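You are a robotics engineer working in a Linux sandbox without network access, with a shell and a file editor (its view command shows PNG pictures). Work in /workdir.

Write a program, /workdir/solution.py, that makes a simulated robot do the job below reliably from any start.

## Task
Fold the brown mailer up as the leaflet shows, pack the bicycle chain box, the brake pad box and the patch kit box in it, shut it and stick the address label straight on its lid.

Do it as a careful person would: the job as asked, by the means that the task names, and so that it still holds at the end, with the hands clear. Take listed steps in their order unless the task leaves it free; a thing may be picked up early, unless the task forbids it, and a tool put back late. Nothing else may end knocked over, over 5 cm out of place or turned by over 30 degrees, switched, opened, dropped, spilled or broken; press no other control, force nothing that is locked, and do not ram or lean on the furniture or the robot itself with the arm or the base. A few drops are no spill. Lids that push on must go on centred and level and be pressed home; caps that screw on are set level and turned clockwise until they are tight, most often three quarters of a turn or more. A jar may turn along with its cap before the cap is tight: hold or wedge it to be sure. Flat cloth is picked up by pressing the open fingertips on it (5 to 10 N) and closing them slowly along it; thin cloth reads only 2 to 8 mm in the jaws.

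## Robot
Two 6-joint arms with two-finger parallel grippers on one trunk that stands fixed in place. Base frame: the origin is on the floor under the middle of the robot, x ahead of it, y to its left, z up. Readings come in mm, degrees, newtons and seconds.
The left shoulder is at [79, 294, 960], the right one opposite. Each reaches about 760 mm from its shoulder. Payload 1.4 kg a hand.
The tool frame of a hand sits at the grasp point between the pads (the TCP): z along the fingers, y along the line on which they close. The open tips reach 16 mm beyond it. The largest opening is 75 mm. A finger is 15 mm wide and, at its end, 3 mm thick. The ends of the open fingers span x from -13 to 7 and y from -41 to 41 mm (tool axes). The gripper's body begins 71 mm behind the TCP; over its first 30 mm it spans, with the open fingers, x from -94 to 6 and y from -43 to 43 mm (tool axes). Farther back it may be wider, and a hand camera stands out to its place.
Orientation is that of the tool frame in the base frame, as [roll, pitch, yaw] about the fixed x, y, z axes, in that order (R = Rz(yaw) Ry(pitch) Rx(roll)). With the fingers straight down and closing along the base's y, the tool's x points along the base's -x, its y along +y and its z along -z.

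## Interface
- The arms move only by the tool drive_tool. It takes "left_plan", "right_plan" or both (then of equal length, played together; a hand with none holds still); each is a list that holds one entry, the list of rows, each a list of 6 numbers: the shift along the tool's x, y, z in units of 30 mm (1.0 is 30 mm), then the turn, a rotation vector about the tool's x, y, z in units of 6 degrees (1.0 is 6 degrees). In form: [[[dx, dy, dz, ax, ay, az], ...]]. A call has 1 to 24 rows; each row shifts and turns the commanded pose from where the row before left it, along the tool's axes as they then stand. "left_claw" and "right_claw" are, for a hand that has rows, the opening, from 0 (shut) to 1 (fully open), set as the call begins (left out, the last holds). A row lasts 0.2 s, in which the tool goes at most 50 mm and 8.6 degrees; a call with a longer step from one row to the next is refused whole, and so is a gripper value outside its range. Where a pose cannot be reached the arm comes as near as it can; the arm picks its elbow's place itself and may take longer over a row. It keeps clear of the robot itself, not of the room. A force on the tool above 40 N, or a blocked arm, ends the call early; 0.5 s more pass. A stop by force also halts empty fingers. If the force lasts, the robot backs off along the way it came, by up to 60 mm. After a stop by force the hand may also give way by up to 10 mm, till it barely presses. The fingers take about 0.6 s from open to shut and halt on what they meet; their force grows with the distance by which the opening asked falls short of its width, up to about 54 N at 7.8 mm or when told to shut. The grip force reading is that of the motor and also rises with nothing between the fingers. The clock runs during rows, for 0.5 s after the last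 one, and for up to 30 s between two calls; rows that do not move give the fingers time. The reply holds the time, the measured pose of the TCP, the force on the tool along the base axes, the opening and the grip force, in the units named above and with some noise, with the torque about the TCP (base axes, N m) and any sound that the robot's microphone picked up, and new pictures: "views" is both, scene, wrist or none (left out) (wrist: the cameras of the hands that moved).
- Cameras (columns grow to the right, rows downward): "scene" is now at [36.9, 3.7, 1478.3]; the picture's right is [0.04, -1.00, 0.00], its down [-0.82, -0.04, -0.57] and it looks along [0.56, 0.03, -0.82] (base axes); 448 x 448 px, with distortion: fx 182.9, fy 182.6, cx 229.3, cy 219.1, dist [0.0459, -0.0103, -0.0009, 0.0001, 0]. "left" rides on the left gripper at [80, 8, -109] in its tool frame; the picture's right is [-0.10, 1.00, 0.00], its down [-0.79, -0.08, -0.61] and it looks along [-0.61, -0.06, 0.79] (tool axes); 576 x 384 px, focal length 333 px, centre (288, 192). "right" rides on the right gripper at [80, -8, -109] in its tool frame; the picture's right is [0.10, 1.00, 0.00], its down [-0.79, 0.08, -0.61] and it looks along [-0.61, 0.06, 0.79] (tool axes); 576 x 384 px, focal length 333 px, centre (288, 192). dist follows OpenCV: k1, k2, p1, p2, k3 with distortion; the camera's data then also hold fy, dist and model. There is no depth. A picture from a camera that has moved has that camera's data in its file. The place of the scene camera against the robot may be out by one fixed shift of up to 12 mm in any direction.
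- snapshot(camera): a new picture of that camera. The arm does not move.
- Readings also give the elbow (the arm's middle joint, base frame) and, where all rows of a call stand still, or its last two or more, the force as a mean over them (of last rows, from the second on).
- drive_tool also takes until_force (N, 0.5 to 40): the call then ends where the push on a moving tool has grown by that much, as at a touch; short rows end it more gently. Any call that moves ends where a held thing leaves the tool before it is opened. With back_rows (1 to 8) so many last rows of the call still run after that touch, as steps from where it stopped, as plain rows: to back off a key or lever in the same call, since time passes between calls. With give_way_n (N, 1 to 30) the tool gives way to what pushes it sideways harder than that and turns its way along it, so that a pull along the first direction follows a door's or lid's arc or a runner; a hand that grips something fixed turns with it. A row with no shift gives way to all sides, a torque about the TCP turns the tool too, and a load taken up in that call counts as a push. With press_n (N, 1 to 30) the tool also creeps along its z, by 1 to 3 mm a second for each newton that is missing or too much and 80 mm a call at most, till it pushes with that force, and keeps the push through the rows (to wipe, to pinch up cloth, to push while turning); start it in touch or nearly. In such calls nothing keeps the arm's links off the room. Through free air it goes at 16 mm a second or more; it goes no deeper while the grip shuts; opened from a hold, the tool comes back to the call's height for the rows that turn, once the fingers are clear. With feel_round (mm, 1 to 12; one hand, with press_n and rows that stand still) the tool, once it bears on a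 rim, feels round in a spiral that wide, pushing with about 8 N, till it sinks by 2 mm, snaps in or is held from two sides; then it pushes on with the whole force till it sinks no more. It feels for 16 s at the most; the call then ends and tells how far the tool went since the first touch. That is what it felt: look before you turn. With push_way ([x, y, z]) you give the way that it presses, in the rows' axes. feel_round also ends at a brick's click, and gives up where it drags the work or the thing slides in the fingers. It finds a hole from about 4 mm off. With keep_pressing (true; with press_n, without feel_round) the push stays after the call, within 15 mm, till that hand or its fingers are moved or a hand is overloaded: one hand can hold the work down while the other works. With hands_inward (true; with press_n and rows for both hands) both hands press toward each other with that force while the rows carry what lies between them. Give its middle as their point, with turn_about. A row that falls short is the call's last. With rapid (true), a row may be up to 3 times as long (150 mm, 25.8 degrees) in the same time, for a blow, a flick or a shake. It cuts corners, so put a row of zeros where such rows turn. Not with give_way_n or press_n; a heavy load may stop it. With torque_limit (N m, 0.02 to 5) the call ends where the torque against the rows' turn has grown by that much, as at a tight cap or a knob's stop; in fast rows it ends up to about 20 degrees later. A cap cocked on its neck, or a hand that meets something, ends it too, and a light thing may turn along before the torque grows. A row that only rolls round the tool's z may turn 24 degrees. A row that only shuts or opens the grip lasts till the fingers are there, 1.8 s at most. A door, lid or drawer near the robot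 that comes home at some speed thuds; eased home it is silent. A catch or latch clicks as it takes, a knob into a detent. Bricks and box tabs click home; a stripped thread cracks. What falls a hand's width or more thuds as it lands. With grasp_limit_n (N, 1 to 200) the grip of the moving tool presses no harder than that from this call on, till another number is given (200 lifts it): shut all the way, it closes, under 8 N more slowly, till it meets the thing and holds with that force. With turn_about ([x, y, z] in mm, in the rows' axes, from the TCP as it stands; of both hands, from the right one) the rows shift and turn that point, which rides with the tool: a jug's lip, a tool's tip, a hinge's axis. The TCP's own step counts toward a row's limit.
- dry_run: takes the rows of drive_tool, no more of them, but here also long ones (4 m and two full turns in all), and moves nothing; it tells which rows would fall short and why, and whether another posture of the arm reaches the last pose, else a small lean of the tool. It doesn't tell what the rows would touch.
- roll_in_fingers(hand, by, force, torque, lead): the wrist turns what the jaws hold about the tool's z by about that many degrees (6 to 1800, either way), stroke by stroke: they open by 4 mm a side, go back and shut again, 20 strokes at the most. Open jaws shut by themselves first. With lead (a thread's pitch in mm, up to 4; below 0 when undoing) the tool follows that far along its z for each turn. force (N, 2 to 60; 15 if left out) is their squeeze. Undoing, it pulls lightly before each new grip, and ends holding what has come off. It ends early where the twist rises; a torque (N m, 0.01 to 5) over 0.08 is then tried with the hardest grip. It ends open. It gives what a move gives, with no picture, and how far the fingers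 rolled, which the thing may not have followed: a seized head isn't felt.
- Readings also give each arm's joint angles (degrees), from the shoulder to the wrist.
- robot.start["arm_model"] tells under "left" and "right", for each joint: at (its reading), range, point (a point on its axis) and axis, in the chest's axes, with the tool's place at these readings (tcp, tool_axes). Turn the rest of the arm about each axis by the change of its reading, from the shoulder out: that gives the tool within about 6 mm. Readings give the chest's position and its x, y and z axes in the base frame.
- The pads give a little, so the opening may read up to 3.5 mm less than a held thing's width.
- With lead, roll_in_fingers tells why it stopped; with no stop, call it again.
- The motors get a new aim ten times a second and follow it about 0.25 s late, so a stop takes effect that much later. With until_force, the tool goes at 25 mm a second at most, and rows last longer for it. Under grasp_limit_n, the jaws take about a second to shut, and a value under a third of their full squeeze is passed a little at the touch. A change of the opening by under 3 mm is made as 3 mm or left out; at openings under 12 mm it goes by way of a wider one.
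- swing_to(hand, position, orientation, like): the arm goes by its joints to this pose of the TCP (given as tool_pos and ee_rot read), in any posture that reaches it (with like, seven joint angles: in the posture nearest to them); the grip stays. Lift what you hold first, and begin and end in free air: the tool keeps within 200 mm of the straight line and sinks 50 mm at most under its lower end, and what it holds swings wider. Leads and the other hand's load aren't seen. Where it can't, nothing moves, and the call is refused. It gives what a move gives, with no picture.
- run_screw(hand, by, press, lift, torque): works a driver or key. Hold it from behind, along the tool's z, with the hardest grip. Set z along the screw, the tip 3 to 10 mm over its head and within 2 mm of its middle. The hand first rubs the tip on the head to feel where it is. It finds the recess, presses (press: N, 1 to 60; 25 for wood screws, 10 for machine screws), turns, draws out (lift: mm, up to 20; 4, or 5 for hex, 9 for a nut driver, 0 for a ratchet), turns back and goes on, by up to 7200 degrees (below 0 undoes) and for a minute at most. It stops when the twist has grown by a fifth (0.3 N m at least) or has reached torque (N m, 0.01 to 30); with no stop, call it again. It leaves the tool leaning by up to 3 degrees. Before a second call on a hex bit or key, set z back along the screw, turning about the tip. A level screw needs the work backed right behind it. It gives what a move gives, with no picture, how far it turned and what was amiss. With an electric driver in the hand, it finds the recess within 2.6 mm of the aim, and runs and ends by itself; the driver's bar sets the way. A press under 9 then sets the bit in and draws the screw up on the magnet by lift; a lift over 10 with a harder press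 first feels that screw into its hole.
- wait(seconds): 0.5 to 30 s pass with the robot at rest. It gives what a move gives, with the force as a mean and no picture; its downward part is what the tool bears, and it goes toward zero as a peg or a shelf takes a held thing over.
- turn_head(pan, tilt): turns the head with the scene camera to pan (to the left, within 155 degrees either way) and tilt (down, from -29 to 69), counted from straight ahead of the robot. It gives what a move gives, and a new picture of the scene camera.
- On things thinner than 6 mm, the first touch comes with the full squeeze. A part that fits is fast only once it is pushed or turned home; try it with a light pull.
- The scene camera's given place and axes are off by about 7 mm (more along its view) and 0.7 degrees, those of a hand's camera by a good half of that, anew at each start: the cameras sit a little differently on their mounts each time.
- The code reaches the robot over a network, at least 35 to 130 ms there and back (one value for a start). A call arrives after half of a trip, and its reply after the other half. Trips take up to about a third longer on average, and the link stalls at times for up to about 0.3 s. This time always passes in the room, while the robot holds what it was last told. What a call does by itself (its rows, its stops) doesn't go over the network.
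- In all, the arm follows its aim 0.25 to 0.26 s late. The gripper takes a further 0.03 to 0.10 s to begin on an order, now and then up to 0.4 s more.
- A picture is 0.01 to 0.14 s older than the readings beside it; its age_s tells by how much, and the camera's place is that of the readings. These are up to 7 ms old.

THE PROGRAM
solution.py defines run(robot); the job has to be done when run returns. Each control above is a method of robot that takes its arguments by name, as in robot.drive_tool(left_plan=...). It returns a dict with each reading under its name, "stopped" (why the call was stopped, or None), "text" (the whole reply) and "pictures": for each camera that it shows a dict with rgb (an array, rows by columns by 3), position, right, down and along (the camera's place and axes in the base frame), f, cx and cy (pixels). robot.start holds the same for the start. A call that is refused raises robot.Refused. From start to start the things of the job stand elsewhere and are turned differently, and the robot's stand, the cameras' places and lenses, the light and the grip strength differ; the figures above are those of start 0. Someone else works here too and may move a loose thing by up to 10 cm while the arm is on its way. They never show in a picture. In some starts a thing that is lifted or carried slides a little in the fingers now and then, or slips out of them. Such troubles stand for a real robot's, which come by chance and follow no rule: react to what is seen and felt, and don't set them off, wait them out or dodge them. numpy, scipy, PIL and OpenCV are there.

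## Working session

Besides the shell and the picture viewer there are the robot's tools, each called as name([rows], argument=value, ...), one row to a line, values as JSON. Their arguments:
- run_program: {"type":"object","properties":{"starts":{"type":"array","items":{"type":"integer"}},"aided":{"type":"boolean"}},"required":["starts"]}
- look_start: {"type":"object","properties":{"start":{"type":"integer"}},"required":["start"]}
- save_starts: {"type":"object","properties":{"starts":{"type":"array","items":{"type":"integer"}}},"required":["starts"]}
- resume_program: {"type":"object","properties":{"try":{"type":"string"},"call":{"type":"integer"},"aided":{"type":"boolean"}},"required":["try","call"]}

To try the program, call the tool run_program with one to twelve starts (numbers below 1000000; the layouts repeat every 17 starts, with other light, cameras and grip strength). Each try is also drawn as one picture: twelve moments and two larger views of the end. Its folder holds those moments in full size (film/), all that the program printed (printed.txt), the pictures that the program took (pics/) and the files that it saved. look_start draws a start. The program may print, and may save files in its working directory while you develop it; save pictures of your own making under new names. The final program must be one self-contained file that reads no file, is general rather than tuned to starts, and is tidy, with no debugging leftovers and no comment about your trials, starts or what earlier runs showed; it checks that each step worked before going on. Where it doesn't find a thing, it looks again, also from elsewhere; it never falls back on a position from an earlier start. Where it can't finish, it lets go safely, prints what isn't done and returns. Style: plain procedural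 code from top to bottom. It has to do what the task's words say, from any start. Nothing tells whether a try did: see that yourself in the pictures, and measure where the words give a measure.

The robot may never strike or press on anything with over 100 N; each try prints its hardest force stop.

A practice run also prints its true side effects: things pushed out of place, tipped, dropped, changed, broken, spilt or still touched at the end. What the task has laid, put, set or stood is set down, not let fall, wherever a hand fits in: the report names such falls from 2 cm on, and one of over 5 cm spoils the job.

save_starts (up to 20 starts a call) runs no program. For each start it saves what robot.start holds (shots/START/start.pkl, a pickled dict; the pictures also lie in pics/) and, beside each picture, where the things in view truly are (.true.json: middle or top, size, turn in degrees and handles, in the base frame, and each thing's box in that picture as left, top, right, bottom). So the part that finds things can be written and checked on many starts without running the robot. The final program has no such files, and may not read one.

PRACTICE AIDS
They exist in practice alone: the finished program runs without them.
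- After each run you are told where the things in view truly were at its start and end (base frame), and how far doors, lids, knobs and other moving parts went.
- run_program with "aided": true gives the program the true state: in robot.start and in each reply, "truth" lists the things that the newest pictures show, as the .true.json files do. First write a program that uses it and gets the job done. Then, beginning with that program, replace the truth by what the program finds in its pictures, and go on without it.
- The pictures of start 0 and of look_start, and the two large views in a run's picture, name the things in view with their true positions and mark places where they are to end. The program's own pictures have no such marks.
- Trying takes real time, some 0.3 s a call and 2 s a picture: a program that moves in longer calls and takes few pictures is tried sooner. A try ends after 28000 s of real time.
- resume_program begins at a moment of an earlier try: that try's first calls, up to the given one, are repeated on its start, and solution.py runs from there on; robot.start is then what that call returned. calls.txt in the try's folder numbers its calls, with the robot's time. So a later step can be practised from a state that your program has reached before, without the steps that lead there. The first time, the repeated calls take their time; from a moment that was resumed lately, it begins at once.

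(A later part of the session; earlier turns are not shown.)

```bash
cd /workdir; ls; ls final; wc -l final/*
```

```text
__pycache__
build.sh
dev
dry_all.sh
final
last.sh
mk.sh
o.sh
outs.sh
pics
runs
seg.sh
shots
solution.py
start0
tmp
a_geometry.py
b_vision.py
c_motion.py
d_looking.py
e_walls.py
f_sides.py
g_boxes.py
h_lid.py
i_label.py
j_main.py
   108 final/a_geometry.py
   203 final/b_vision.py
   192 final/c_motion.py
   189 final/d_looking.py
   169 final/e_walls.py
   151 final/f_sides.py
   119 final/g_boxes.py
    90 final/h_lid.py
    76 final/i_label.py
    79 final/j_main.py
  1376 total
```

```bash
cd /workdir; cat final/e_walls.py
```

```text
#: Holding the mailer down and moving it
TIP_EDGE = np.array([5, 0, 16.])
CREASES = {'front': np.array([0, -49.2, 1.5]), 'back': np.array([0, 49.2, 1.5]), 'side': np.array([88.4, 0, 1.5])}
def rising(wall, a):
    """The direction in which a wall points when it is folded up by a."""
    return {'front': -Y, 'back': Y, 'side': X}[wall]*cos(a)+Z*sin(a)
def blank(): return bool(max(S['angles']['front'], S['angles']['back']) < 25)
def expect(angles): S['angles'] = {**S['angles'], **angles}
def press(hand, point, R, force, tip=TIP, height=45):
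    """Holds the mailer down at a point with the shut fingertips, as hard as the soft arm allows."""
    travel(hand, put(hand, point+height*Z, R, tip), 0); sight(hand); pose = put(hand, point, R, tip); force *= 128/max(128, norm(pushing(hand, pose, -force*Z, tip)[0]-pose[0]))
    go(hand, moved(pose, 8*Z), pose, pushing(hand, pose, -force*Z, tip), step=8, rest=1); S['held'][hand] = pose
def release(hand, height=50):
    pose = S['held'].pop(hand); go(hand, pose, moved(pose, height*Z), step=12)
def hold_flap(hand, force): press(hand, np.array([114, 12, 3]), facing(hand, (-.533, .308, -.788), (-.5, -.866, 0)), force, height=25)
def hold_floor(hand): press(hand, np.array([23, -3, 3]), leaning(hand, 90, 35.5, 7), 22)
def side_hand(hand, out, near=37): return facing(hand, (-sin(out)*cos(near), sin(near), -cos(out)*cos(near)), (-sin(out)*sin(near), -cos(near), -cos(out)*sin(near)))
def hold_wall(hand):
    """Pinches a locked side wall and bears down on it."""
    def at(z): return put(hand, (85, 4-z/2, z), side_hand(hand, 0, 42))
    travel(hand, at(85), 34); sight(hand); go(hand, at(70)); settle(hand, at(70)); go(hand, at(38), step=10, rest=1); grip(hand, 0, 5, grasp_limit_n=30)
    require(3 < width_of(hand) < 14, 'the side wall is not between the fingers')
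    pose = S['held'][hand] = pose_of(hand); force = 14
    while force > 8 and distance_to(BODY, *beads(hand, reading_for(hand, pushing(hand, pose, -force*Z)), 8)) < 2: force -= 1
    go(hand, pushing(hand, pose, -force*Z), step=8, rest=1); LOG('@wall', hand, force)
def leave_wall(hand):
    S['held'].pop(hand); relax(hand); grip(hand, 30, 3); withdraw(hand, 60); park(hand)
def slide(goal, force=8.):
    """Drags the mailer toward a place, at most 35 degrees round, with a fingertip of each hand."""
    start = S['place']; change = (goal-start)*1.12; change[2] = np.clip(wrap(goal[2]-start[2])*1.12, -35, 35); change[:2] *= min(1, 150/(norm(change[:2])+1))
    midway = rot_z(-start[2]-change[2]/2); across = midway@-Y; across *= min(105, 72/(abs(across[1])+1e-9)); ahead = 18*midway@X
    if S['angles']['back'] > 20: across, ahead = 125*X, 0*X
    def touch(hand, share, R):
        place = start+change*share
        return with_tip(np.array([*place[:2], TABLE+CARD])+rot_z(place[2])@(ahead-SIDE[hand]*across), R)
    def room(turned):
        rooms = [7]
        for share in (0, .5, 1):
            poses = {hand: touch(hand, share, R) for hand, R in turned.items()}; arms = [beads(hand, moved(pose, 30*Z), 0) for hand, pose in poses.items()]
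            rooms += [reach(hand, pose) for hand, pose in poses.items()]+[distance_to(blocks, *arm)/4 for arm in arms]+[gap_between(*arms)/3]
        return min(rooms+[distance_to(raised, *beads(hand, touch(hand, 0, R), 0))/2 for hand, R in turned.items() if raised])
    raised = [panel for panel in mailer_blocks() if panel[1][2] > TABLE+12]; blocks = fixed_blocks()+box_blocks(); leans = ((0, 15, 90), (0, 25, 90), (12, 25, 60), (12, 15, 60), (20, 30, 60), (20, 12, 30), (0, 35, 90))
    turned = max(({hand: turn([-SIDE[hand]*out, -near, 0])@rot_z(-SIDE[hand]*yaw)@DOWN for hand in HANDS} for near, out, yaw in leans), key=room)
    for hand, R in turned.items(): travel(hand, moved(touch(hand, 0, R), 45*Z), 0)
    sight('left'); count = int((norm(change[:2])+2.2*abs(change[2]))/10)+2; paths = {}
    for hand, R in turned.items():
        def dragging(share, pull):
            onward = touch(hand, share+.5, R)[0]-touch(hand, share-.5, R)[0]
            return pushing(hand, touch(hand, share, R), force*(.55*pull*unit(onward)*min(1, norm(onward)/10)-Z))
        poses = [moved(touch(hand, 0, R), z*Z) for z in (35, 25, 16, 8, 0)]+[dragging(0, 0)]*3+[dragging(share, 1) for share in np.linspace(0, 1, count)]
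        poses += [dragging(1, 1), dragging(1, 0)]+[moved(touch(hand, 1, R), z*Z) for z in (0, 10, 25, 45)]
        rows = [reading_for(hand, pose) for pose in poses]; paths[hand] = [row for a, b in zip([S['command'][hand]]+rows, rows) for row in (between(a, b, .5), b)]
    drive(paths); S['place'] = start+change/1.12; park(*HANDS); look()
def carry(goal):
    """Takes the front wall between the fingers and moves the mailer to a place."""
    def holding(hand, slant, share):
        pose = on_wall(hand, 'front', min(S['angles']['front'], 90), 25, 38, slant); middle = spot(hand, 0*Z); change = (goal-S['place'])*share; T = rot_z(change[2])
        return middle+change*[1, 1, 0]+T@(pose[0]-middle), T@pose[1]
    def room(option): return min(8, *[reach(option[0], holding(*option, share)) for share in (0, 1)], distance_to(surroundings(), *beads(option[0], holding(*option, 0), 30)))
    hand, slant = max([(hand, slant) for slant in (35, 20, 50) for hand in HANDS], key=room)
    travel(hand, backed(holding(hand, slant, 0), 45), 30); sight(hand); go(hand, holding(hand, slant, 0), step=12); settle(hand, holding(hand, slant, 0)); grip(hand, 0, 5, grasp_limit_n=20)
    go(hand, *[moved(holding(hand, slant, share), sag(hand)) for share in (.25, .5, .75, 1)], step=10, twist=3, rest=1); settle(hand, holding(hand, slant, 1))
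    S['place'] = goal; relax(hand); grip(hand, 30, 3); withdraw(hand, 50); park(hand); look()
def misplaced(goal, distance=14, angle=4): return norm((S['place']-goal)[:2]) > distance or abs(wrap(S['place'][2]-goal[2])) > angle
def bring_to(goal, distance=14, angle=4):
    for _ in range(8):
        if not misplaced(goal, distance, angle): return
        if S['angles']['front'] > 60: carry(goal)
        else: slide(goal)
    require(not misplaced(goal, 2*distance, 2*angle), 'the mailer could not be moved to a place to work on it')
#: The front and back walls. Card springs back by two fifths, so each crease is bent far past square
def tip_up():
    """With the back wall held down, lifts the front edge by friction so that the floor stays tilted."""
    hand = 'right'; force = 7.5; pivot = np.array([62, 49.2, 0])
    R = facing(hand, (0, sin(6.5), -cos(6.5)), X); tip = finger(hand, R, 50, -Y)
    def arc(a, r): return put(hand, pivot+r*rising('front', a), R, tip)
    def push(a, r, inward, up): return pushing(hand, arc(a, r), way(hand, -inward*(rising('front', a)+.2*X)+up*rising('front', a+90)), tip)
    def radius(): return norm((got(hand, tip)-pivot)[1:])
    travel(hand, moved(arc(0, 162), 35*Z), 50); sight(hand)
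    go(hand, moved(arc(0, 162), 6*Z), push(0, 162, 0, -2), step=8, rest=1)
    go(hand, push(0, 155, 1, -2), push(0, 155, .6*force, -2), step=6, rest=1)
    go(hand, push(0, radius(), force, -2), step=6, rest=1)
    for a in range(6, 47, 8): go(hand, push(a, radius(), force, 1.5 if a > 8 else .7), step=5)
    LOG('@tipped', hand, tip); pause(2); r = radius()
    go(hand, *[push(46-22*share, r, force*(1-share), 1.5*(1-share)) for share in (.25, .5, .75, 1)], arc(24, r+22), step=6)
    look({'floor': 20}, (hand,))
def wall_hand(hand, along, slant): return facing(hand, -cos(slant)*along-sin(slant)*X, cos(slant)*X-sin(slant)*along)
def on_wall(hand, wall, a, out, up, slant):
    """The pose that pinches a wall folded by a, this far out to the side and up from its crease."""
    sideways = np.interp(a, [120, 160], [0, -25]); edge = cos(sideways)*X+sin(sideways)*rising(wall, a+90); along = rising(wall, a)
    return put(hand, CREASES[wall]+85*X+(out-85)*edge+up*along, facing(hand, -cos(slant)*along-sin(slant)*edge, cos(slant)*edge-sin(slant)*along))
def bend_pinched(hand, wall, hold, first, most, force, places):
    """Bends a pinched wall to the angle most and eases it back, moving the mailer through the two places meanwhile."""
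    def bent(a, down): return pushing(hand, on_wall(hand, wall, a, *hold), -down*Z)
    def angle():
        normal = pose_of(hand)[1][:, 1]@axes_for(hand)
        return atan(-normal@rising(wall, 0), normal[2]) % 180
    start = S['place']; path = []; a = most
    for share in np.linspace(0, 1, 11):
        S['place'] = start+(places[0]-start)*min(1, 1.6*share); path.append(bent(first+(most-first)*share, force*share**2))
    go(hand, *path, twist=5, rest=1)
    for _ in range(3):
        if abs(most-angle()) > 1.5: a += most-angle(); go(hand, bent(a, force), rest=1)
    LOG('@bent', hand, angle()); pause(3); path = []
    for share in np.linspace(0, 1, 8):
        S['place'] = places[0]+(places[1]-places[0])*max(0, 2*share-1); path.append(bent(a+(.585*most+2-a)*min(1, 1.3*share), 0))
    go(hand, *path, rest=1); relax(hand); grip(hand, 30, 3); withdraw(hand, 60)
def raise_walls():
    """Tilts the floor up, takes the front wall and stands the mailer on its back wall, which bends both creases."""
    bring_to(S['stages']['flat'], 12, 3); hand = 'right'; bent = S['angles']['floor']+S['angles']['back']
    press('left', np.array([34, 96, 3]), facing('left', (-.78, -.19, -.596), X), 22, TIP_EDGE)
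    if bent > 8: look({'floor': bent, 'back': 0}, (hand,))
    for _ in range(2):
        if S['angles']['floor'] < 12: tip_up()
    tilt = S['angles']['floor']; require(tilt >= 12, 'the front edge did not stay up')
    def carrying(a, wall=None):
        along = rising('front', np.interp(a, [20, 55, 90, 112], [45, 66, 92, 112]) if wall is None else wall)
        return put(hand, CREASES['back']+55*X+98.4*rising('front', a)+28*along, wall_hand(hand, along, 35))
    def taking(): return put(hand, CREASES['back']+55*X+126.4*rising('front', tilt), wall_hand(hand, rising('front', 48), 35))
    travel(hand, backed(taking(), 70), 40); sight(hand); go(hand, taking(), step=12); settle(hand, taking()); grip(hand, 0, 5)
    track(hand, *[carrying(a) for a in (22, 34, 46, 58, 70, 80, 90, 98, 105, 105)]); LOG('@stood', hand); pause(3)
    ease(hand, *[carrying(a) for a in (95, 80, 66)], step=12); expect({'floor': 66})
    release('left', 20); go('left', put('left', (110, 96, 80), aim_of('left')[1], TIP_EDGE)); park('left')
    go(hand, *[carrying(a, 70) for a in (50, 35, 20, 10, 5)], step=12); S['place'] = S['stages']['stood']; expect({'floor': 0})
    go(hand, carrying(5, 70), carrying(0, 70), step=8, twist=3, rest=1)
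    bend_pinched(hand, 'front', (55, 28, 35), 70, 85, 4, [S['place']]*2); expect({'front': 47, 'back': 50}); park(hand); look()
def fold_back():
    """Pinches the back wall by its left ear and bends it over."""
    bring_to(S['stages']['stood'], 35, 9); hand = 'left'; rest = S['angles']['back']; a = max(rest, 52); hold = (97, 42, 57)
    def taking(): return moved(on_wall(hand, 'back', a, *hold), way(hand, 80*(rising('back', rest)-rising('back', a)))*[1, 1, .3])
    travel(hand, backed(taking(), 50), 40); sight(hand); settle(hand, backed(taking(), 50)); track(hand, backed(taking(), 25), taking()); grip(hand, 0, 5)
    bend_pinched(hand, 'back', hold, a, 152, 7, [S['stages']['over'], S['stages']['work']-[-2, -4, 4]]); expect({'back': 84}); park(hand); look()
def fold_front():
    """Pushes the front wall over with a fingertip while the other hand holds a side flap."""
    bring_to(S['stages']['work']); hold_flap('left', 28); hand = 'right'; R = wall_hand(hand, rising('front', 54), 25); first = min(S['angles']['front']-18, 70)
    def behind(a): return put(hand, CREASES['front']-45*X+46*rising('front', a)-4.5*rising('front', a+90), R)
    travel(hand, backed(behind(first), 50), 0); sight(hand); go(hand, behind(first), step=12)
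    track(hand, *[behind(a) for a in np.linspace(first, 151, 9)[1:]]); arrive(hand, behind(151)); LOG('@front', hand); pause(3)
    ease(hand, *[behind(a) for a in np.linspace(151, 85, 6)[1:]], step=10); go(hand, behind(70), backed(behind(70), 50))
    expect({'front': 87, **{hand+' front ear': -13 for hand in HANDS}}); park(hand); release('left', 25); park('left'); look()
#: The ears. Each row of a table gives a fold angle and how the hand leans there
EAR_LEANS = {'back': [(-15, 25, 36, 27), (20, 12, 42, 27), (60, -8, 44, 28), (100, -24, 47, 29), (135, -32, 48, 30)], 'front': [(0, -45, 42, 26), (70, -30, 48, 22), (145, -30, 50, 20)]}
def lean_from(table, hand, a):
    angles, *leans = zip(*table)
    return leaning(hand, *[np.interp(a, angles, column) for column in leans])
def behind_ear(hand, wall, upright, a, out):
    """The shut fingertips behind an ear that is folded by a, this far out from its crease. At the back they slide down at the end, which keeps the wall up."""
    up = np.interp(a, [70, 110, 142], [30, 26, 14]) if wall == 'back' else 15; inward = rising(wall, upright+90); outside = sin(a)*X-cos(a)*inward; R = lean_from(EAR_LEANS[wall], hand, a)
    return put(hand, CREASES[wall]+85*X+up*rising(wall, upright)+out*(cos(a)*X+sin(a)*inward)+1.5*outside, R, nose(hand, R, -outside))
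def fold_ear(hand, wall):
    """Comes round an ear's end and pushes it round from behind. Its wall gives way a little at first."""
    def behind(a):
        gives = min(10, 91-rest)*np.interp(a, [first+15, first+45, 90, 140], [0, 1, .7, 0])
        return behind_ear(hand, wall, rest+gives, a, np.interp(a, [first, first+15], [55 if wall == 'back' else 44, 36]))
    seen = S['angles'][hand+' '+wall+' ear']; first = seen-34 if seen > 18 else -24 if wall == 'back' else -38; rest = S['angles'][wall]
    travel(hand, backed(behind(first), 50), 0); sight(hand); settle(hand, backed(behind(first), 50)); offset = sag(hand); go(hand, moved(behind(first), offset), step=12); LOG('@@start', hand)
    go(hand, *[moved(behind(a), offset) for a in np.linspace(first+15, 128, 10)], step=5); LOG('@@mid', hand); track(hand, behind(142), limit=6); arrive(hand, behind(142), 2, 3, limit=6); LOG('@ear', hand); pause(2)
    ease(hand, *[behind(a) for a in (120, 97, 75)], step=10); go(hand, behind(60), backed(behind(60), 55)); expect({hand+' '+wall+' ear': 79})
def open_ears(hand): return [wall for wall in ('back', 'front') if S['angles'][hand+' '+wall+' ear'] < 67 and S['angles'][hand+' outer'] < 20]
def fold_ears(hand):
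    holder = OTHER[hand]; bring_to(S['stages']['work'])
    if holder in S['locked']: hold_wall(holder)
    elif S['angles'][holder+' outer'] > 12: hold_floor(holder)
    else: hold_flap(holder, 18)
    for wall in open_ears(hand): fold_ear(hand, wall)
    park(hand)
    if holder in S['locked']: leave_wall(holder)
    else: release(holder); park(holder)
    look()
```

```bash
cd /workdir; cat final/a_geometry.py final/c_motion.py
```

```text
"""Folds the brown mailer, packs the three boxes in it, shuts it and sticks the address label on its lid.

Lengths are in mm, angles in degrees and forces in N. A pose is a pair (position, rotation matrix) in the base frame.
The mailer's frame has its origin on the table under the middle of its floor, x to the right, y to the lid and z up.
Points given for one hand use that frame mirrored, so that x always runs out toward that hand's side.
"""
import math
import re
from contextlib import suppress
import cv2
import numpy as np
from scipy.ndimage import map_coordinates
from scipy.optimize import least_squares
from scipy.sparse.csgraph import shortest_path
from scipy.spatial.distance import cdist
from scipy.spatial.transform import Rotation
#: Geometry
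X, Y, Z = np.eye(3)
DOWN = np.diag([-1., 1, -1])
TABLE = 750.
CARD = 3.
HANDS = ('left', 'right')
SIDE = {'left': 1, 'right': -1}
OTHER = {'left': 'right', 'right': 'left'}
def cos(a): return math.cos(math.radians(a))
def sin(a): return math.sin(math.radians(a))
def atan(y, x): return math.degrees(math.atan2(y, x))
def norm(v): return float(np.linalg.norm(v))
def unit(v): return np.asarray(v, float)/(norm(v)+1e-12)
def wrap(a, period=360): return (a+period/2) % period-period/2
def cross(a, b): return np.array([a[1]*b[2]-a[2]*b[1], a[2]*b[0]-a[0]*b[2], a[0]*b[1]-a[1]*b[0]])
def rot_x(a): return np.array([[1, 0, 0], [0, cos(a), -sin(a)], [0, sin(a), cos(a)]])
def rot_y(a): return np.array([[cos(a), 0, sin(a)], [0, 1, 0], [-sin(a), 0, cos(a)]])
def rot_z(a): return np.array([[cos(a), -sin(a), 0], [sin(a), cos(a), 0], [0, 0, 1]])
def turn(v):
    """The rotation matrix of a rotation vector in degrees."""
    return cv2.Rodrigues(np.radians(np.asarray(v, float)))[0]
def turn_of(R): return Rotation.from_matrix(R).as_rotvec(degrees=True)
def between(a, b, share): return a[0]+(b[0]-a[0])*share, a[1]@turn(turn_of(a[1].T@b[1])*share)
def moved(pose, shift): return pose[0]+shift, pose[1]
def backed(pose, distance):
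    """The pose drawn back along its fingers."""
    return pose[0]-distance*pose[1][:, 2], pose[1]
#: The arms
JOINT_POINTS = np.array([[60, 300, 919], [80, 300, 960], [80, 300, 1224], [20, 300, 1469], [20, 300, 1543], [20, 300, 1543.]])
JOINT_LOW = np.array([-148, -88, 2, -88, 2, -118.])
JOINT_HIGH = np.array([173, 118, 175, 88, 178, 118.])
JOINT_STIFFNESS = np.array([80, 80, 80, 10.5, 10.5, 10.5])
JOINT_STICTION = np.array([.2, .3, .2, .3, .3, .3])
TIP = np.array([0, 0, 16.])
def chain(hand, q):
    """The tool's pose, and a point on and the direction of each joint axis, for the joint angles q."""
    s = SIDE[hand]; R = np.eye(3); shift = np.zeros(3); points = []; axes = []
    for point, axis, angle in zip(JOINT_POINTS*[1, s, 1], (-s*Z, Y, Y, Y, -s*X, Y), q):
        points.append(R@point+shift); axes.append(R@axis); step = turn(axes[-1]*angle)
        R = step@R; shift = step@(shift-points[-1])+points[-1]
    return (R@[64, 133.7*s, 1543]+shift, R@rot_x(90*s)), np.array(points), np.array(axes)
def forward(hand, q): return chain(hand, q)[0]
def solve(hand, pose):
    """The joint angles that reach a pose with the elbow up, or come nearest to it, and how many mm the arm could still stretch."""
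    p, R = pose; s = SIDE[hand]; wrist = p-166.3*R[:, 2]-44*R[:, 0]-[60, 300*s, 960]
    heading = atan(wrist[1], wrist[0]); fingers = rot_z(-heading)@R[:, 2]
    side = math.degrees(math.acos(np.clip(-s*fingers[1], -1, 1))); pitch = (atan(fingers[0], fingers[2])+72) % 360-72
    out = norm(wrist[:2])-20-74*sin(pitch); up = wrist[2]-74*cos(pitch); upper = 264; fore = math.hypot(60, 245)
    bend = math.degrees(math.acos(np.clip((out**2+up**2-upper**2-fore**2)/(2*upper*fore), -1, cos(6))))
    shoulder = atan(out, up)-atan(fore*sin(bend), upper+fore*cos(bend)); elbow = bend+atan(60, 245)
    rest = (rot_z(heading)@rot_y(pitch)@rot_x(s*(90-side))).T@R
    return np.array([-s*heading, shoulder, elbow, pitch-shoulder-elbow, side, -s*atan(rest[1, 0], rest[0, 0])]), upper+fore-math.hypot(out, up)
def inverse(hand, pose): return solve(hand, pose)[0]
def finger_points():
    points = []
    for z in (16, 8, 0, -10, -20, -31, -42, -62):
        heel = np.interp(-z, [-16, 0, 20, 33, 42], [-6, -19, -47, -70, -95]); thick = np.interp(-z, [-16, 42, 62], [3, 22, 25])
        points += [(x, y, z) for x in np.linspace(heel, 7, max(2, int((7-heel)/14))) for y in (0, thick)]
    return np.array(points)
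FINGER = finger_points()
PALM = np.array([(x, y, z) for x in np.linspace(-95, 8, 6) for y in np.linspace(-43, 43, 5) for z in (-62, -90)])
def arm_parts(hand, pose, width):
    """The arm as a list of convex parts from the fingers to the upper arm, each as points and a radius round them."""
    p, R = pose; along = np.linspace(0, 1, 8)[:, None]
    parts = [(FINGER*[1, s, 1]+[0, s*width/2, 0], 0) for s in (-1, 1)]
    parts += [(PALM, 0), ([-44, 0, -100]-90*along*Z, 29), (np.array([[20, 0, -112], [53, 0, -112], [86, 8*SIDE[hand], -118]]), 17)]
    parts = [(p+points@R.T, radius) for points, radius in parts]
    _, joints, axes = chain(hand, inverse(hand, pose)); motor = axes[4]*np.sign(axes[4]@cross(joints[4]-joints[3], axes[3]))
    parts.append((joints[4]+motor*(45+33*along[::7]), 36))
    return parts+[(joints[i]+(joints[j]-joints[i])*along*share, radius) for i, j, share, radius in ((3, 4, 1, 38), (2, 3, 1, 38), (2, 1, .55, 45))]
#: The mailer's panels: parent, a point on the crease, the crease's axis and the outline on the flat blank
def mirrored(outline): return [(-x, y) for x, y in outline[::-1]]
def symmetric(half): return half+mirrored(half)
def panel_table():
    panels = {'floor': (None, None, None, symmetric([(88.4, -49.2), (88.4, 49.2)])), 'front': ('floor', (0, -49.2), -X, symmetric([(0.1, -93.8), (5, -95.2), (8.7, -99), (10, -104), (85, -104), (85, -49.2)])), 'back': ('floor', (0, 49.2), X, symmetric([(85, 49.2), (85, 104)])), 'lid': ('back', (0, 104), X, symmetric([(80, 104), (77, 107), (77, 199)])), 'tuck': ('lid', (0, 199), X, symmetric([(72.8, 199), (72.8, 226), (70.3, 236), (63.3, 244.3), (50, 248.2)]))}
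    for hand in HANDS:
        for name, parent, outline in (('front ear', 'front', [(85, -102), (104.4, -101.2), (130, -86), (130, -56.2), (127.5, -52.7), (85, -52.7)]), ('back ear', 'back', [(85, 52.7), (127.5, 52.7), (130, 56.2), (130, 86), (104.4, 101.2), (85, 102)]), ('wing', 'lid', [(77, 107), (80.3, 107), (90.9, 110.1), (102.2, 117.5), (113.8, 132.1), (123.3, 147.6), (123.3, 176.5), (77, 192)]), ('outer', 'floor', [(88.4, -50.7), (143.6, -50.7), (143.6, 50.7), (88.4, 50.7)]), ('top', hand+' outer', [(143.6, -46.7), (150.3, -46.5), (150.3, 46.5), (143.6, 46.7)]), ('inner', hand+' top', [(150.3, -46.5), (203.8, -44), (203.8, 44), (150.3, 46.5)])):
            panels[hand+' '+name] = (parent, (-SIDE[hand]*outline[0][0], 0), SIDE[hand]*Y, mirrored(outline) if hand == 'left' else outline)
    return panels
PANELS = panel_table()
NAMES = list(PANELS)
OUTLINES = [np.array([(x, y, 0.) for x, y in panel[3]]) for panel in PANELS.values()]
def panel_poses(place, angles):
    """Rotations and shifts that take each panel from the flat blank to the room.

    place is (x, y, yaw). angles holds each panel's fold; that of the floor is its tilt about the back crease."""
    level = rot_z(place[2]); tilted = level@rot_x(-angles['floor'])
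    poses = {'floor': (tilted, np.array([place[0], place[1], TABLE+CARD/2])+(level-tilted)@(49.2*Y))}
    for name in NAMES[1:]:
        parent, point, axis, _ = PANELS[name]; R, t = poses[parent]; fold = turn(axis*(angles[name]+angles['floor']*(name == 'back'))); crease = np.array([*point, 0.])
        poses[name] = (R@fold, R@(crease-fold@crease)+t)
    return np.array([R for R, t in poses.values()]), np.array([t for R, t in poses.values()])
#: What the program knows, kept in S. A hand's errors are six joint offsets, a turn and a shift of its camera, and a shift of its arm
S = {}
BOXES = {'bicycle chain box': (2, (95, 45, 20)), 'brake pad box': (0, (70, 42, 18)), 'patch kit box': (1, (75, 38, 20))}
LABEL_SIZE = (85, 60, 0)
LABEL_HEIGHT = 825.5
PARK = {hand: (np.array([230, 300.*SIDE[hand], 960]), rot_z(-30*SIDE[hand])@DOWN) for hand in HANDS}
def require(condition, trouble):
    if not condition: raise RuntimeError(trouble)
def reach(hand, pose):
    """How many degrees a pose leaves to the nearest joint limit, the arm's stretch counted alike; negative if out of reach."""
    q, slack = solve(hand, pose); q = q-S['error'][hand][:6]
    return min(*(q-JOINT_LOW), *(JOINT_HIGH-q), slack/1.5)
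def read_pose(hand): return np.array(S['read'][hand+'_tool_pos'], float), Rotation.from_euler('xyz', S['read'][hand+'_ee_rot'], degrees=True).as_matrix()
def width_of(hand): return S['read'][hand+'_width']
def truly(hand, pose, error=None):
    """Where the hand truly is when it reads this pose."""
    error = S['error'][hand] if error is None else error
    return moved(forward(hand, inverse(hand, pose)+error[:6]), error[12:])
def reading_for(hand, pose):
    """The command that takes the hand to this pose, or as near as its joints allow."""
    error = S['error'][hand]; require(reach(hand, pose) > -20, 'the '+hand+' arm cannot reach there')
    return forward(hand, np.clip(inverse(hand, moved(pose, -error[12:]))-error[:6], JOINT_LOW+.5, JOINT_HIGH-.5))
def pose_of(hand): return truly(hand, read_pose(hand))
def aim_of(hand): return truly(hand, S['command'][hand])
def tip_of(hand, tip=TIP):
    p, R = pose_of(hand)
    return p+R@tip
def with_tip(point, R, tip=TIP): return point-R@tip, R
#: Moving
def note(reply): S['read'] = reply; S['clicks'] += 'click' in reply['text']
def drive(commands, claw=None, **options):
    """Sends the hands through lists of commanded poses, one for each row."""
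    count = max(len(poses) for poses in commands.values()); commands = {hand: (poses+poses[-1:]*count)[:count] for hand, poses in commands.items()}
    for first in range(0, count, 24):
        call = dict(options)
        for hand, poses in commands.items():
            poses = [S['command'][hand]]+poses[first:first+24]
            call[hand+'_plan'] = [[np.r_[R.T@(b-a)/30, turn_of(R.T@T)/6].tolist() for (a, R), (b, T) in zip(poses, poses[1:])]]
            if claw is not None and first == 0: call[hand+'_claw'] = float(np.clip(claw/75, 0, 1))
        holding = {hand: read_pose(hand) for hand in S['held']}; note(S['robot'].drive_tool(**call))
        if S['read']['stopped']: return carry_on({hand: poses[first:] for hand, poses in commands.items()}, holding)
        short = {hand: float(mm) for hand, mm in re.findall(r'(left|right) hand out of reach.*?short by ([\d.]+) mm', S['read']['text'])}; S['astray'].update(short)
        S['command'].update({hand: poses[first:first+24][-1] for hand, poses in commands.items()})
        require(max(short.values(), default=0) < 8, 'an arm fell short of its pose')
def carry_on(commands, holding):
    """A stop takes both commands back to where the hands are. Where card has only slid from open jaws, the holder presses again and the move is finished."""
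    stopped = S['read']['stopped']; wanted = S['command']; S['command'] = {hand: read_pose(hand) for hand in HANDS}
    require('held thing' in stopped and not S['carried'], 'the arm was stopped: '+stopped)
    for hand, pose in holding.items():
        q = inverse(hand, pose); bend = inverse(hand, wanted[hand])-q
        go(hand, *[truly(hand, forward(hand, q+share*bend+(1-share)*JOINT_STICTION*np.tanh(bend/.2))) for share in (0, .15, .5, 1)], step=8)
    row = re.search(r'row (\d+)', stopped); row = int(row[1])-1 if row else -1
    drive({hand: rows_through(hand, [truly(hand, pose) for pose in poses[row:]], 10, 5) for hand, poses in commands.items()})
def rows_through(hand, poses, step, twist):
    rows = []; last = aim_of(hand)
    for pose in poses:
        count = math.ceil(max(norm(pose[0]-last[0])/step, norm(turn_of(last[1].T@pose[1]))/twist, 1e-6))
        rows += [reading_for(hand, between(last, pose, (i+1)/count)) for i in range(count)]; last = pose
    return rows
def go(hand, *poses, step=25., twist=7., rest=0, claw=None, **options):
    """Moves in straight lines through the poses; claw is the opening in mm."""
    rows = rows_through(hand, poses, step, twist)
    drive({hand: rows+rows[-1:]*rest}, claw, **options)
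def grip(hand, claw, rows=2, **options): drive({hand: [S['command'][hand]]*rows}, claw, **options)
def pause(seconds): note(S['robot'].wait(seconds=seconds))
def settle(hand, pose):
    """Corrects the command until the soft arm rests at the pose."""
    for _ in range(3):
        p, R = pose_of(hand); aim = aim_of(hand)
        if norm(pose[0]-p) < .8: return
        require(norm(aim[0]-p) < 40, 'something is in the way of the '+hand+' arm')
        go(hand, (aim[0]+pose[0]-p, pose[1]@R.T@aim[1]))
def sag(hand): return aim_of(hand)[0]-pose_of(hand)[0]
def pushing(hand, pose, force, tip=TIP, torque=0*Z):
    """The aim that makes the tip, resting at this pose, push with this force and twist with this torque (N m)."""
    q = inverse(hand, pose); _, points, axes = chain(hand, q)
    bend = np.degrees((axes*(np.cross((pose[0]+pose[1]@tip-points)/1000, force)+torque)).sum(1)/JOINT_STIFFNESS)
    return forward(hand, q+bend+JOINT_STICTION*np.tanh(bend/.2))
def lag(hand): return inverse(hand, S['command'][hand])-inverse(hand, read_pose(hand))
def track(hand, *poses, limit=16., **options):
    """Follows the poses one by one, leading each by the lag that the load causes, up to about limit newtons."""
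    most = np.array([4, 6, 5, 16, 14, 8])
    for pose in poses:
        share = min(1, limit/(norm(S['read'][hand+'_wrist_force'])+1e-9))
        go(hand, forward(hand, inverse(hand, pose)+np.clip(lag(hand)*share, -most, most)), **options)
def arrive(hand, pose, within=1.2, tries=5, **options):
    """Pushes on until the tip has reached the pose."""
    for _ in range(tries):
        if norm(tip_of(hand)-pose[0]-pose[1]@TIP) < within: return
        track(hand, pose, rest=1, **options)
def ease(hand, *poses, **options):
    """Goes through the poses while the lead fades."""
    lead = lag(hand)
    go(hand, *[forward(hand, inverse(hand, pose)+lead*(1-(i+1)/len(poses))) for i, pose in enumerate(poses)], **options)
def relax(hand):
    """Takes the command back to where the hand is, so that it does not jump when it lets go."""
    go(hand, pose_of(hand), step=10, rest=1)
def withdraw(hand, distance): go(hand, backed(aim_of(hand), distance))
#: Keeping clear of things. A block is a rotation, a middle and half its size
def block(place, size, base=TABLE, offset=0.):
    R = rot_z(place[2])
    return R, np.array([place[0], place[1], base+size[2]/2])+offset*R[:, 1], np.array(size)/2
BODY = [block((0, 0, 0), (160, 160, 1500), 0), block((0, 0, 0), (334, 872, 856), 0), block((60, 290, 0), (128, 76, 986), 0), block((60, -290, 0), (128, 76, 986), 0)]
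def mailer_blocks():
    return [(R, R@(outline.max(0)+outline.min(0))/2+t, np.ptp(outline, axis=0)/2+Z*CARD/2) for R, t, outline in zip(*panel_poses(S['place'], S['angles']), OUTLINES)]
def room_blocks():
    """The table, what stands behind and beside it, and the robot's own body."""
    front, right, left = S['table']
    return [block((front+350, (left+right)/2, 0), (700, 950, 100), TABLE-100), block((front+580, (left+right)/2, 0), (200, 950, 400)), block((600, left+170, 0), (1200, 300, 130)), block((600, left+250, 0), (1200, 300, 450)), *BODY]
def dispenser_blocks():
    if 'label' not in S['things']: return []
    return [block(S['things']['label'], (124, 122, 77), offset=53), block(S['things']['label'], (85, 60, 4), LABEL_HEIGHT-2)]
def fixed_blocks(): return room_blocks()+dispenser_blocks()
def box_blocks(but=None): return [block(place, BOXES[name][1]) for name, place in S['things'].items() if name in BOXES and name != but]
def surroundings(but=None): return fixed_blocks()+box_blocks(but)+(mailer_blocks() if S['place'] is not None else [])
def beads(hand, pose, width):
    """The arm from above its elbow, and what it carries, as points and their radii."""
    *parts, (upper_arm, radius) = arm_parts(hand, pose, width); parts += [(upper_arm[:4], radius), (pose[0]+S['load'][hand]@pose[1].T, 0)]
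    return np.vstack([points for points, radius in parts]), np.concatenate([[radius]*len(points) for points, radius in parts])
def other_arm(hand): return beads(OTHER[hand], pose_of(OTHER[hand]), width_of(OTHER[hand]))
def distance_to(blocks, points, radii=0):
    R, middle, half = map(np.array, zip(*blocks)); beyond = abs((points-middle[:, None])@R)-half[:, None]
    return (np.linalg.norm(beyond.clip(0), axis=2)+beyond.max(2).clip(None, 0)-radii).min()
def gap_between(a, b):
    """The room between two sets of beads, with a margin round the arms' links."""
    (points, radii), (others, other_radii) = a, b
    return (cdist(points, others)-(radii+13*(radii > 30))[:, None]-(other_radii+13*(other_radii > 30))).min()
def joint_path(hand, a, b, step, twist):
    """The poses after a on the way to b, with all joints turning evenly."""
    coarse = [forward(hand, a+(b-a)*share) for share in np.linspace(0, 1, 7)]
    count = math.ceil(6*max(max(norm(q[0]-p[0])/step, norm(turn_of(p[1].T@q[1]))/twist, 1e-3) for p, q in zip(coarse, coarse[1:])))
    return [forward(hand, a+(b-a)*(i+1)/count) for i in range(count)]
def route(hand, goal, width):
    """Joint angles to pass on the way to the goal, chosen to keep clear of everything known."""
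    blocks = surroundings(); other = other_arm(hand)
    def cost(a, b):
        arms = [beads(hand, pose, width) for pose in joint_path(hand, a, b, 22, 9)]
        room = np.array([min(distance_to(blocks, *arm), gap_between(arm, other)+4) for arm in arms])
        return (1+np.exp((14-room.clip(-25))/4)).sum(), room.min()
    start = aim_of(hand); ends = [inverse(hand, start), inverse(hand, goal)]
    if cost(*ends)[1] > 18: return ends
    out = np.array([-50, 60*SIDE[hand], 50]); middle = between(start, goal, .5)
    near = [via for pose in (start, goal) for via in (backed(pose, 60), moved(pose, 70*Z), moved(pose, out))]+[moved(middle, 110*Z), moved(middle, 2*out), PARK[hand]]
    far = [moved(pose, out*scale) for pose in (start, goal) for scale in ((0, 0, 3), (0, 2, 1), (2.5, 3, 1.5))]
    for vias in (near, near+far):
        nodes = ends+[inverse(hand, via) for via in vias if reach(hand, via) > 2]; costs = np.zeros((len(nodes), len(nodes)))
        for i, j in zip(*np.triu_indices(len(nodes), 1)): costs[i, j] = cost(nodes[i], nodes[j])[0]+2
        before = shortest_path(costs, directed=False, indices=1, return_predecessors=True)[1]; path = [0]
        while path[-1] != 1: path.append(before[path[-1]])
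        least = min(cost(nodes[i], nodes[j])[1] for i, j in zip(path, path[1:]))
        if least > 4: break
    LOG('route', hand, path, least)
    return [nodes[i] for i in path]
def travel(hand, goal, claw=None):
    """Moves through free air to the goal. The opening is set on the way or, where there is no room for that, at the goal."""
    early = claw is not None and distance_to(surroundings(), *beads(hand, aim_of(hand), claw)) > 25
    nodes = route(hand, goal, claw if early else width_of(hand)); rows = []
    for a, b in zip(nodes, nodes[1:]):
        rows += [reading_for(hand, pose) for pose in joint_path(hand, a, b, 36, 7.5)]; rows.append(rows[-1])
    if early: drive({hand: rows}, claw, grasp_limit_n=200)
    else: drive({hand: rows})
    if claw is not None and abs(claw-width_of(hand)) > 1.5: grip(hand, claw, 3, grasp_limit_n=200)
def set_command(hand, pose):
    """Gives the robot a command outright, for when its own may have strayed from the one that the program knows."""
    p, R = pose; LOG('resync', hand, sag(hand))
    note(S['robot'].swing_to(hand=hand, position=p.tolist(), orientation=Rotation.from_matrix(R).as_euler('xyz', degrees=True).tolist(), like=S['read'][hand+'_joint angles']))
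    S['command'][hand] = pose; S['astray'].discard(hand)
def park(*hands):
    """Moves the hands out of the way."""
    for hand in hands:
        if norm(aim_of(hand)[0]-PARK[hand][0]) > 8: travel(hand, PARK[hand])
        if hand in S['astray'] or norm(sag(hand)) > 14 or norm(turn_of(pose_of(hand)[1].T@aim_of(hand)[1])) > 4: set_command(hand, S['command'][hand])
#: Poses in the mailer's frame, mirrored for the hand
def axes_for(hand, place=None): return rot_z((S['place'] if place is None else place)[2])*[-SIDE[hand], 1, 1]
def way(hand, v): return axes_for(hand)@np.asarray(v, float)
def spot(hand, point): return np.array([*S['place'][:2], TABLE])+way(hand, point)
def put(hand, point, R, tip=TIP): return with_tip(spot(hand, point), R, tip)
def got(hand, tip=TIP): return (tip_of(hand, tip)-spot(hand, 0*Z))@axes_for(hand)
def facing(hand, fingers, camera):
    """The orientation with the fingers along one direction and the camera on the side of another."""
    z = unit(way(hand, fingers)); y = unit(cross(z, way(hand, camera)))
    return np.array([cross(y, z), y, z]).T
def leaning(hand, yaw, out=0., near=0.):
    """Fingers down, the camera to the front (yaw 0) or outward (yaw 90); then the hand leans outward and to the front."""
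    lean = turn([near, out, 0])
    return facing(hand, lean@-Z, lean@[sin(yaw), -cos(yaw), 0])
def finger(hand, R, width, side):
    """The tip, in the tool's frame, of the finger that lies on this side."""
    return TIP+Y*np.sign(R[:, 1]@way(hand, side))*(width/2+1.7)
def nose(hand, R, ahead):
    """The part of the shut fingertips that is foremost in this direction."""
    return TIP+[7, 3, 0]*np.tanh(3*way(hand, ahead)@R)
```

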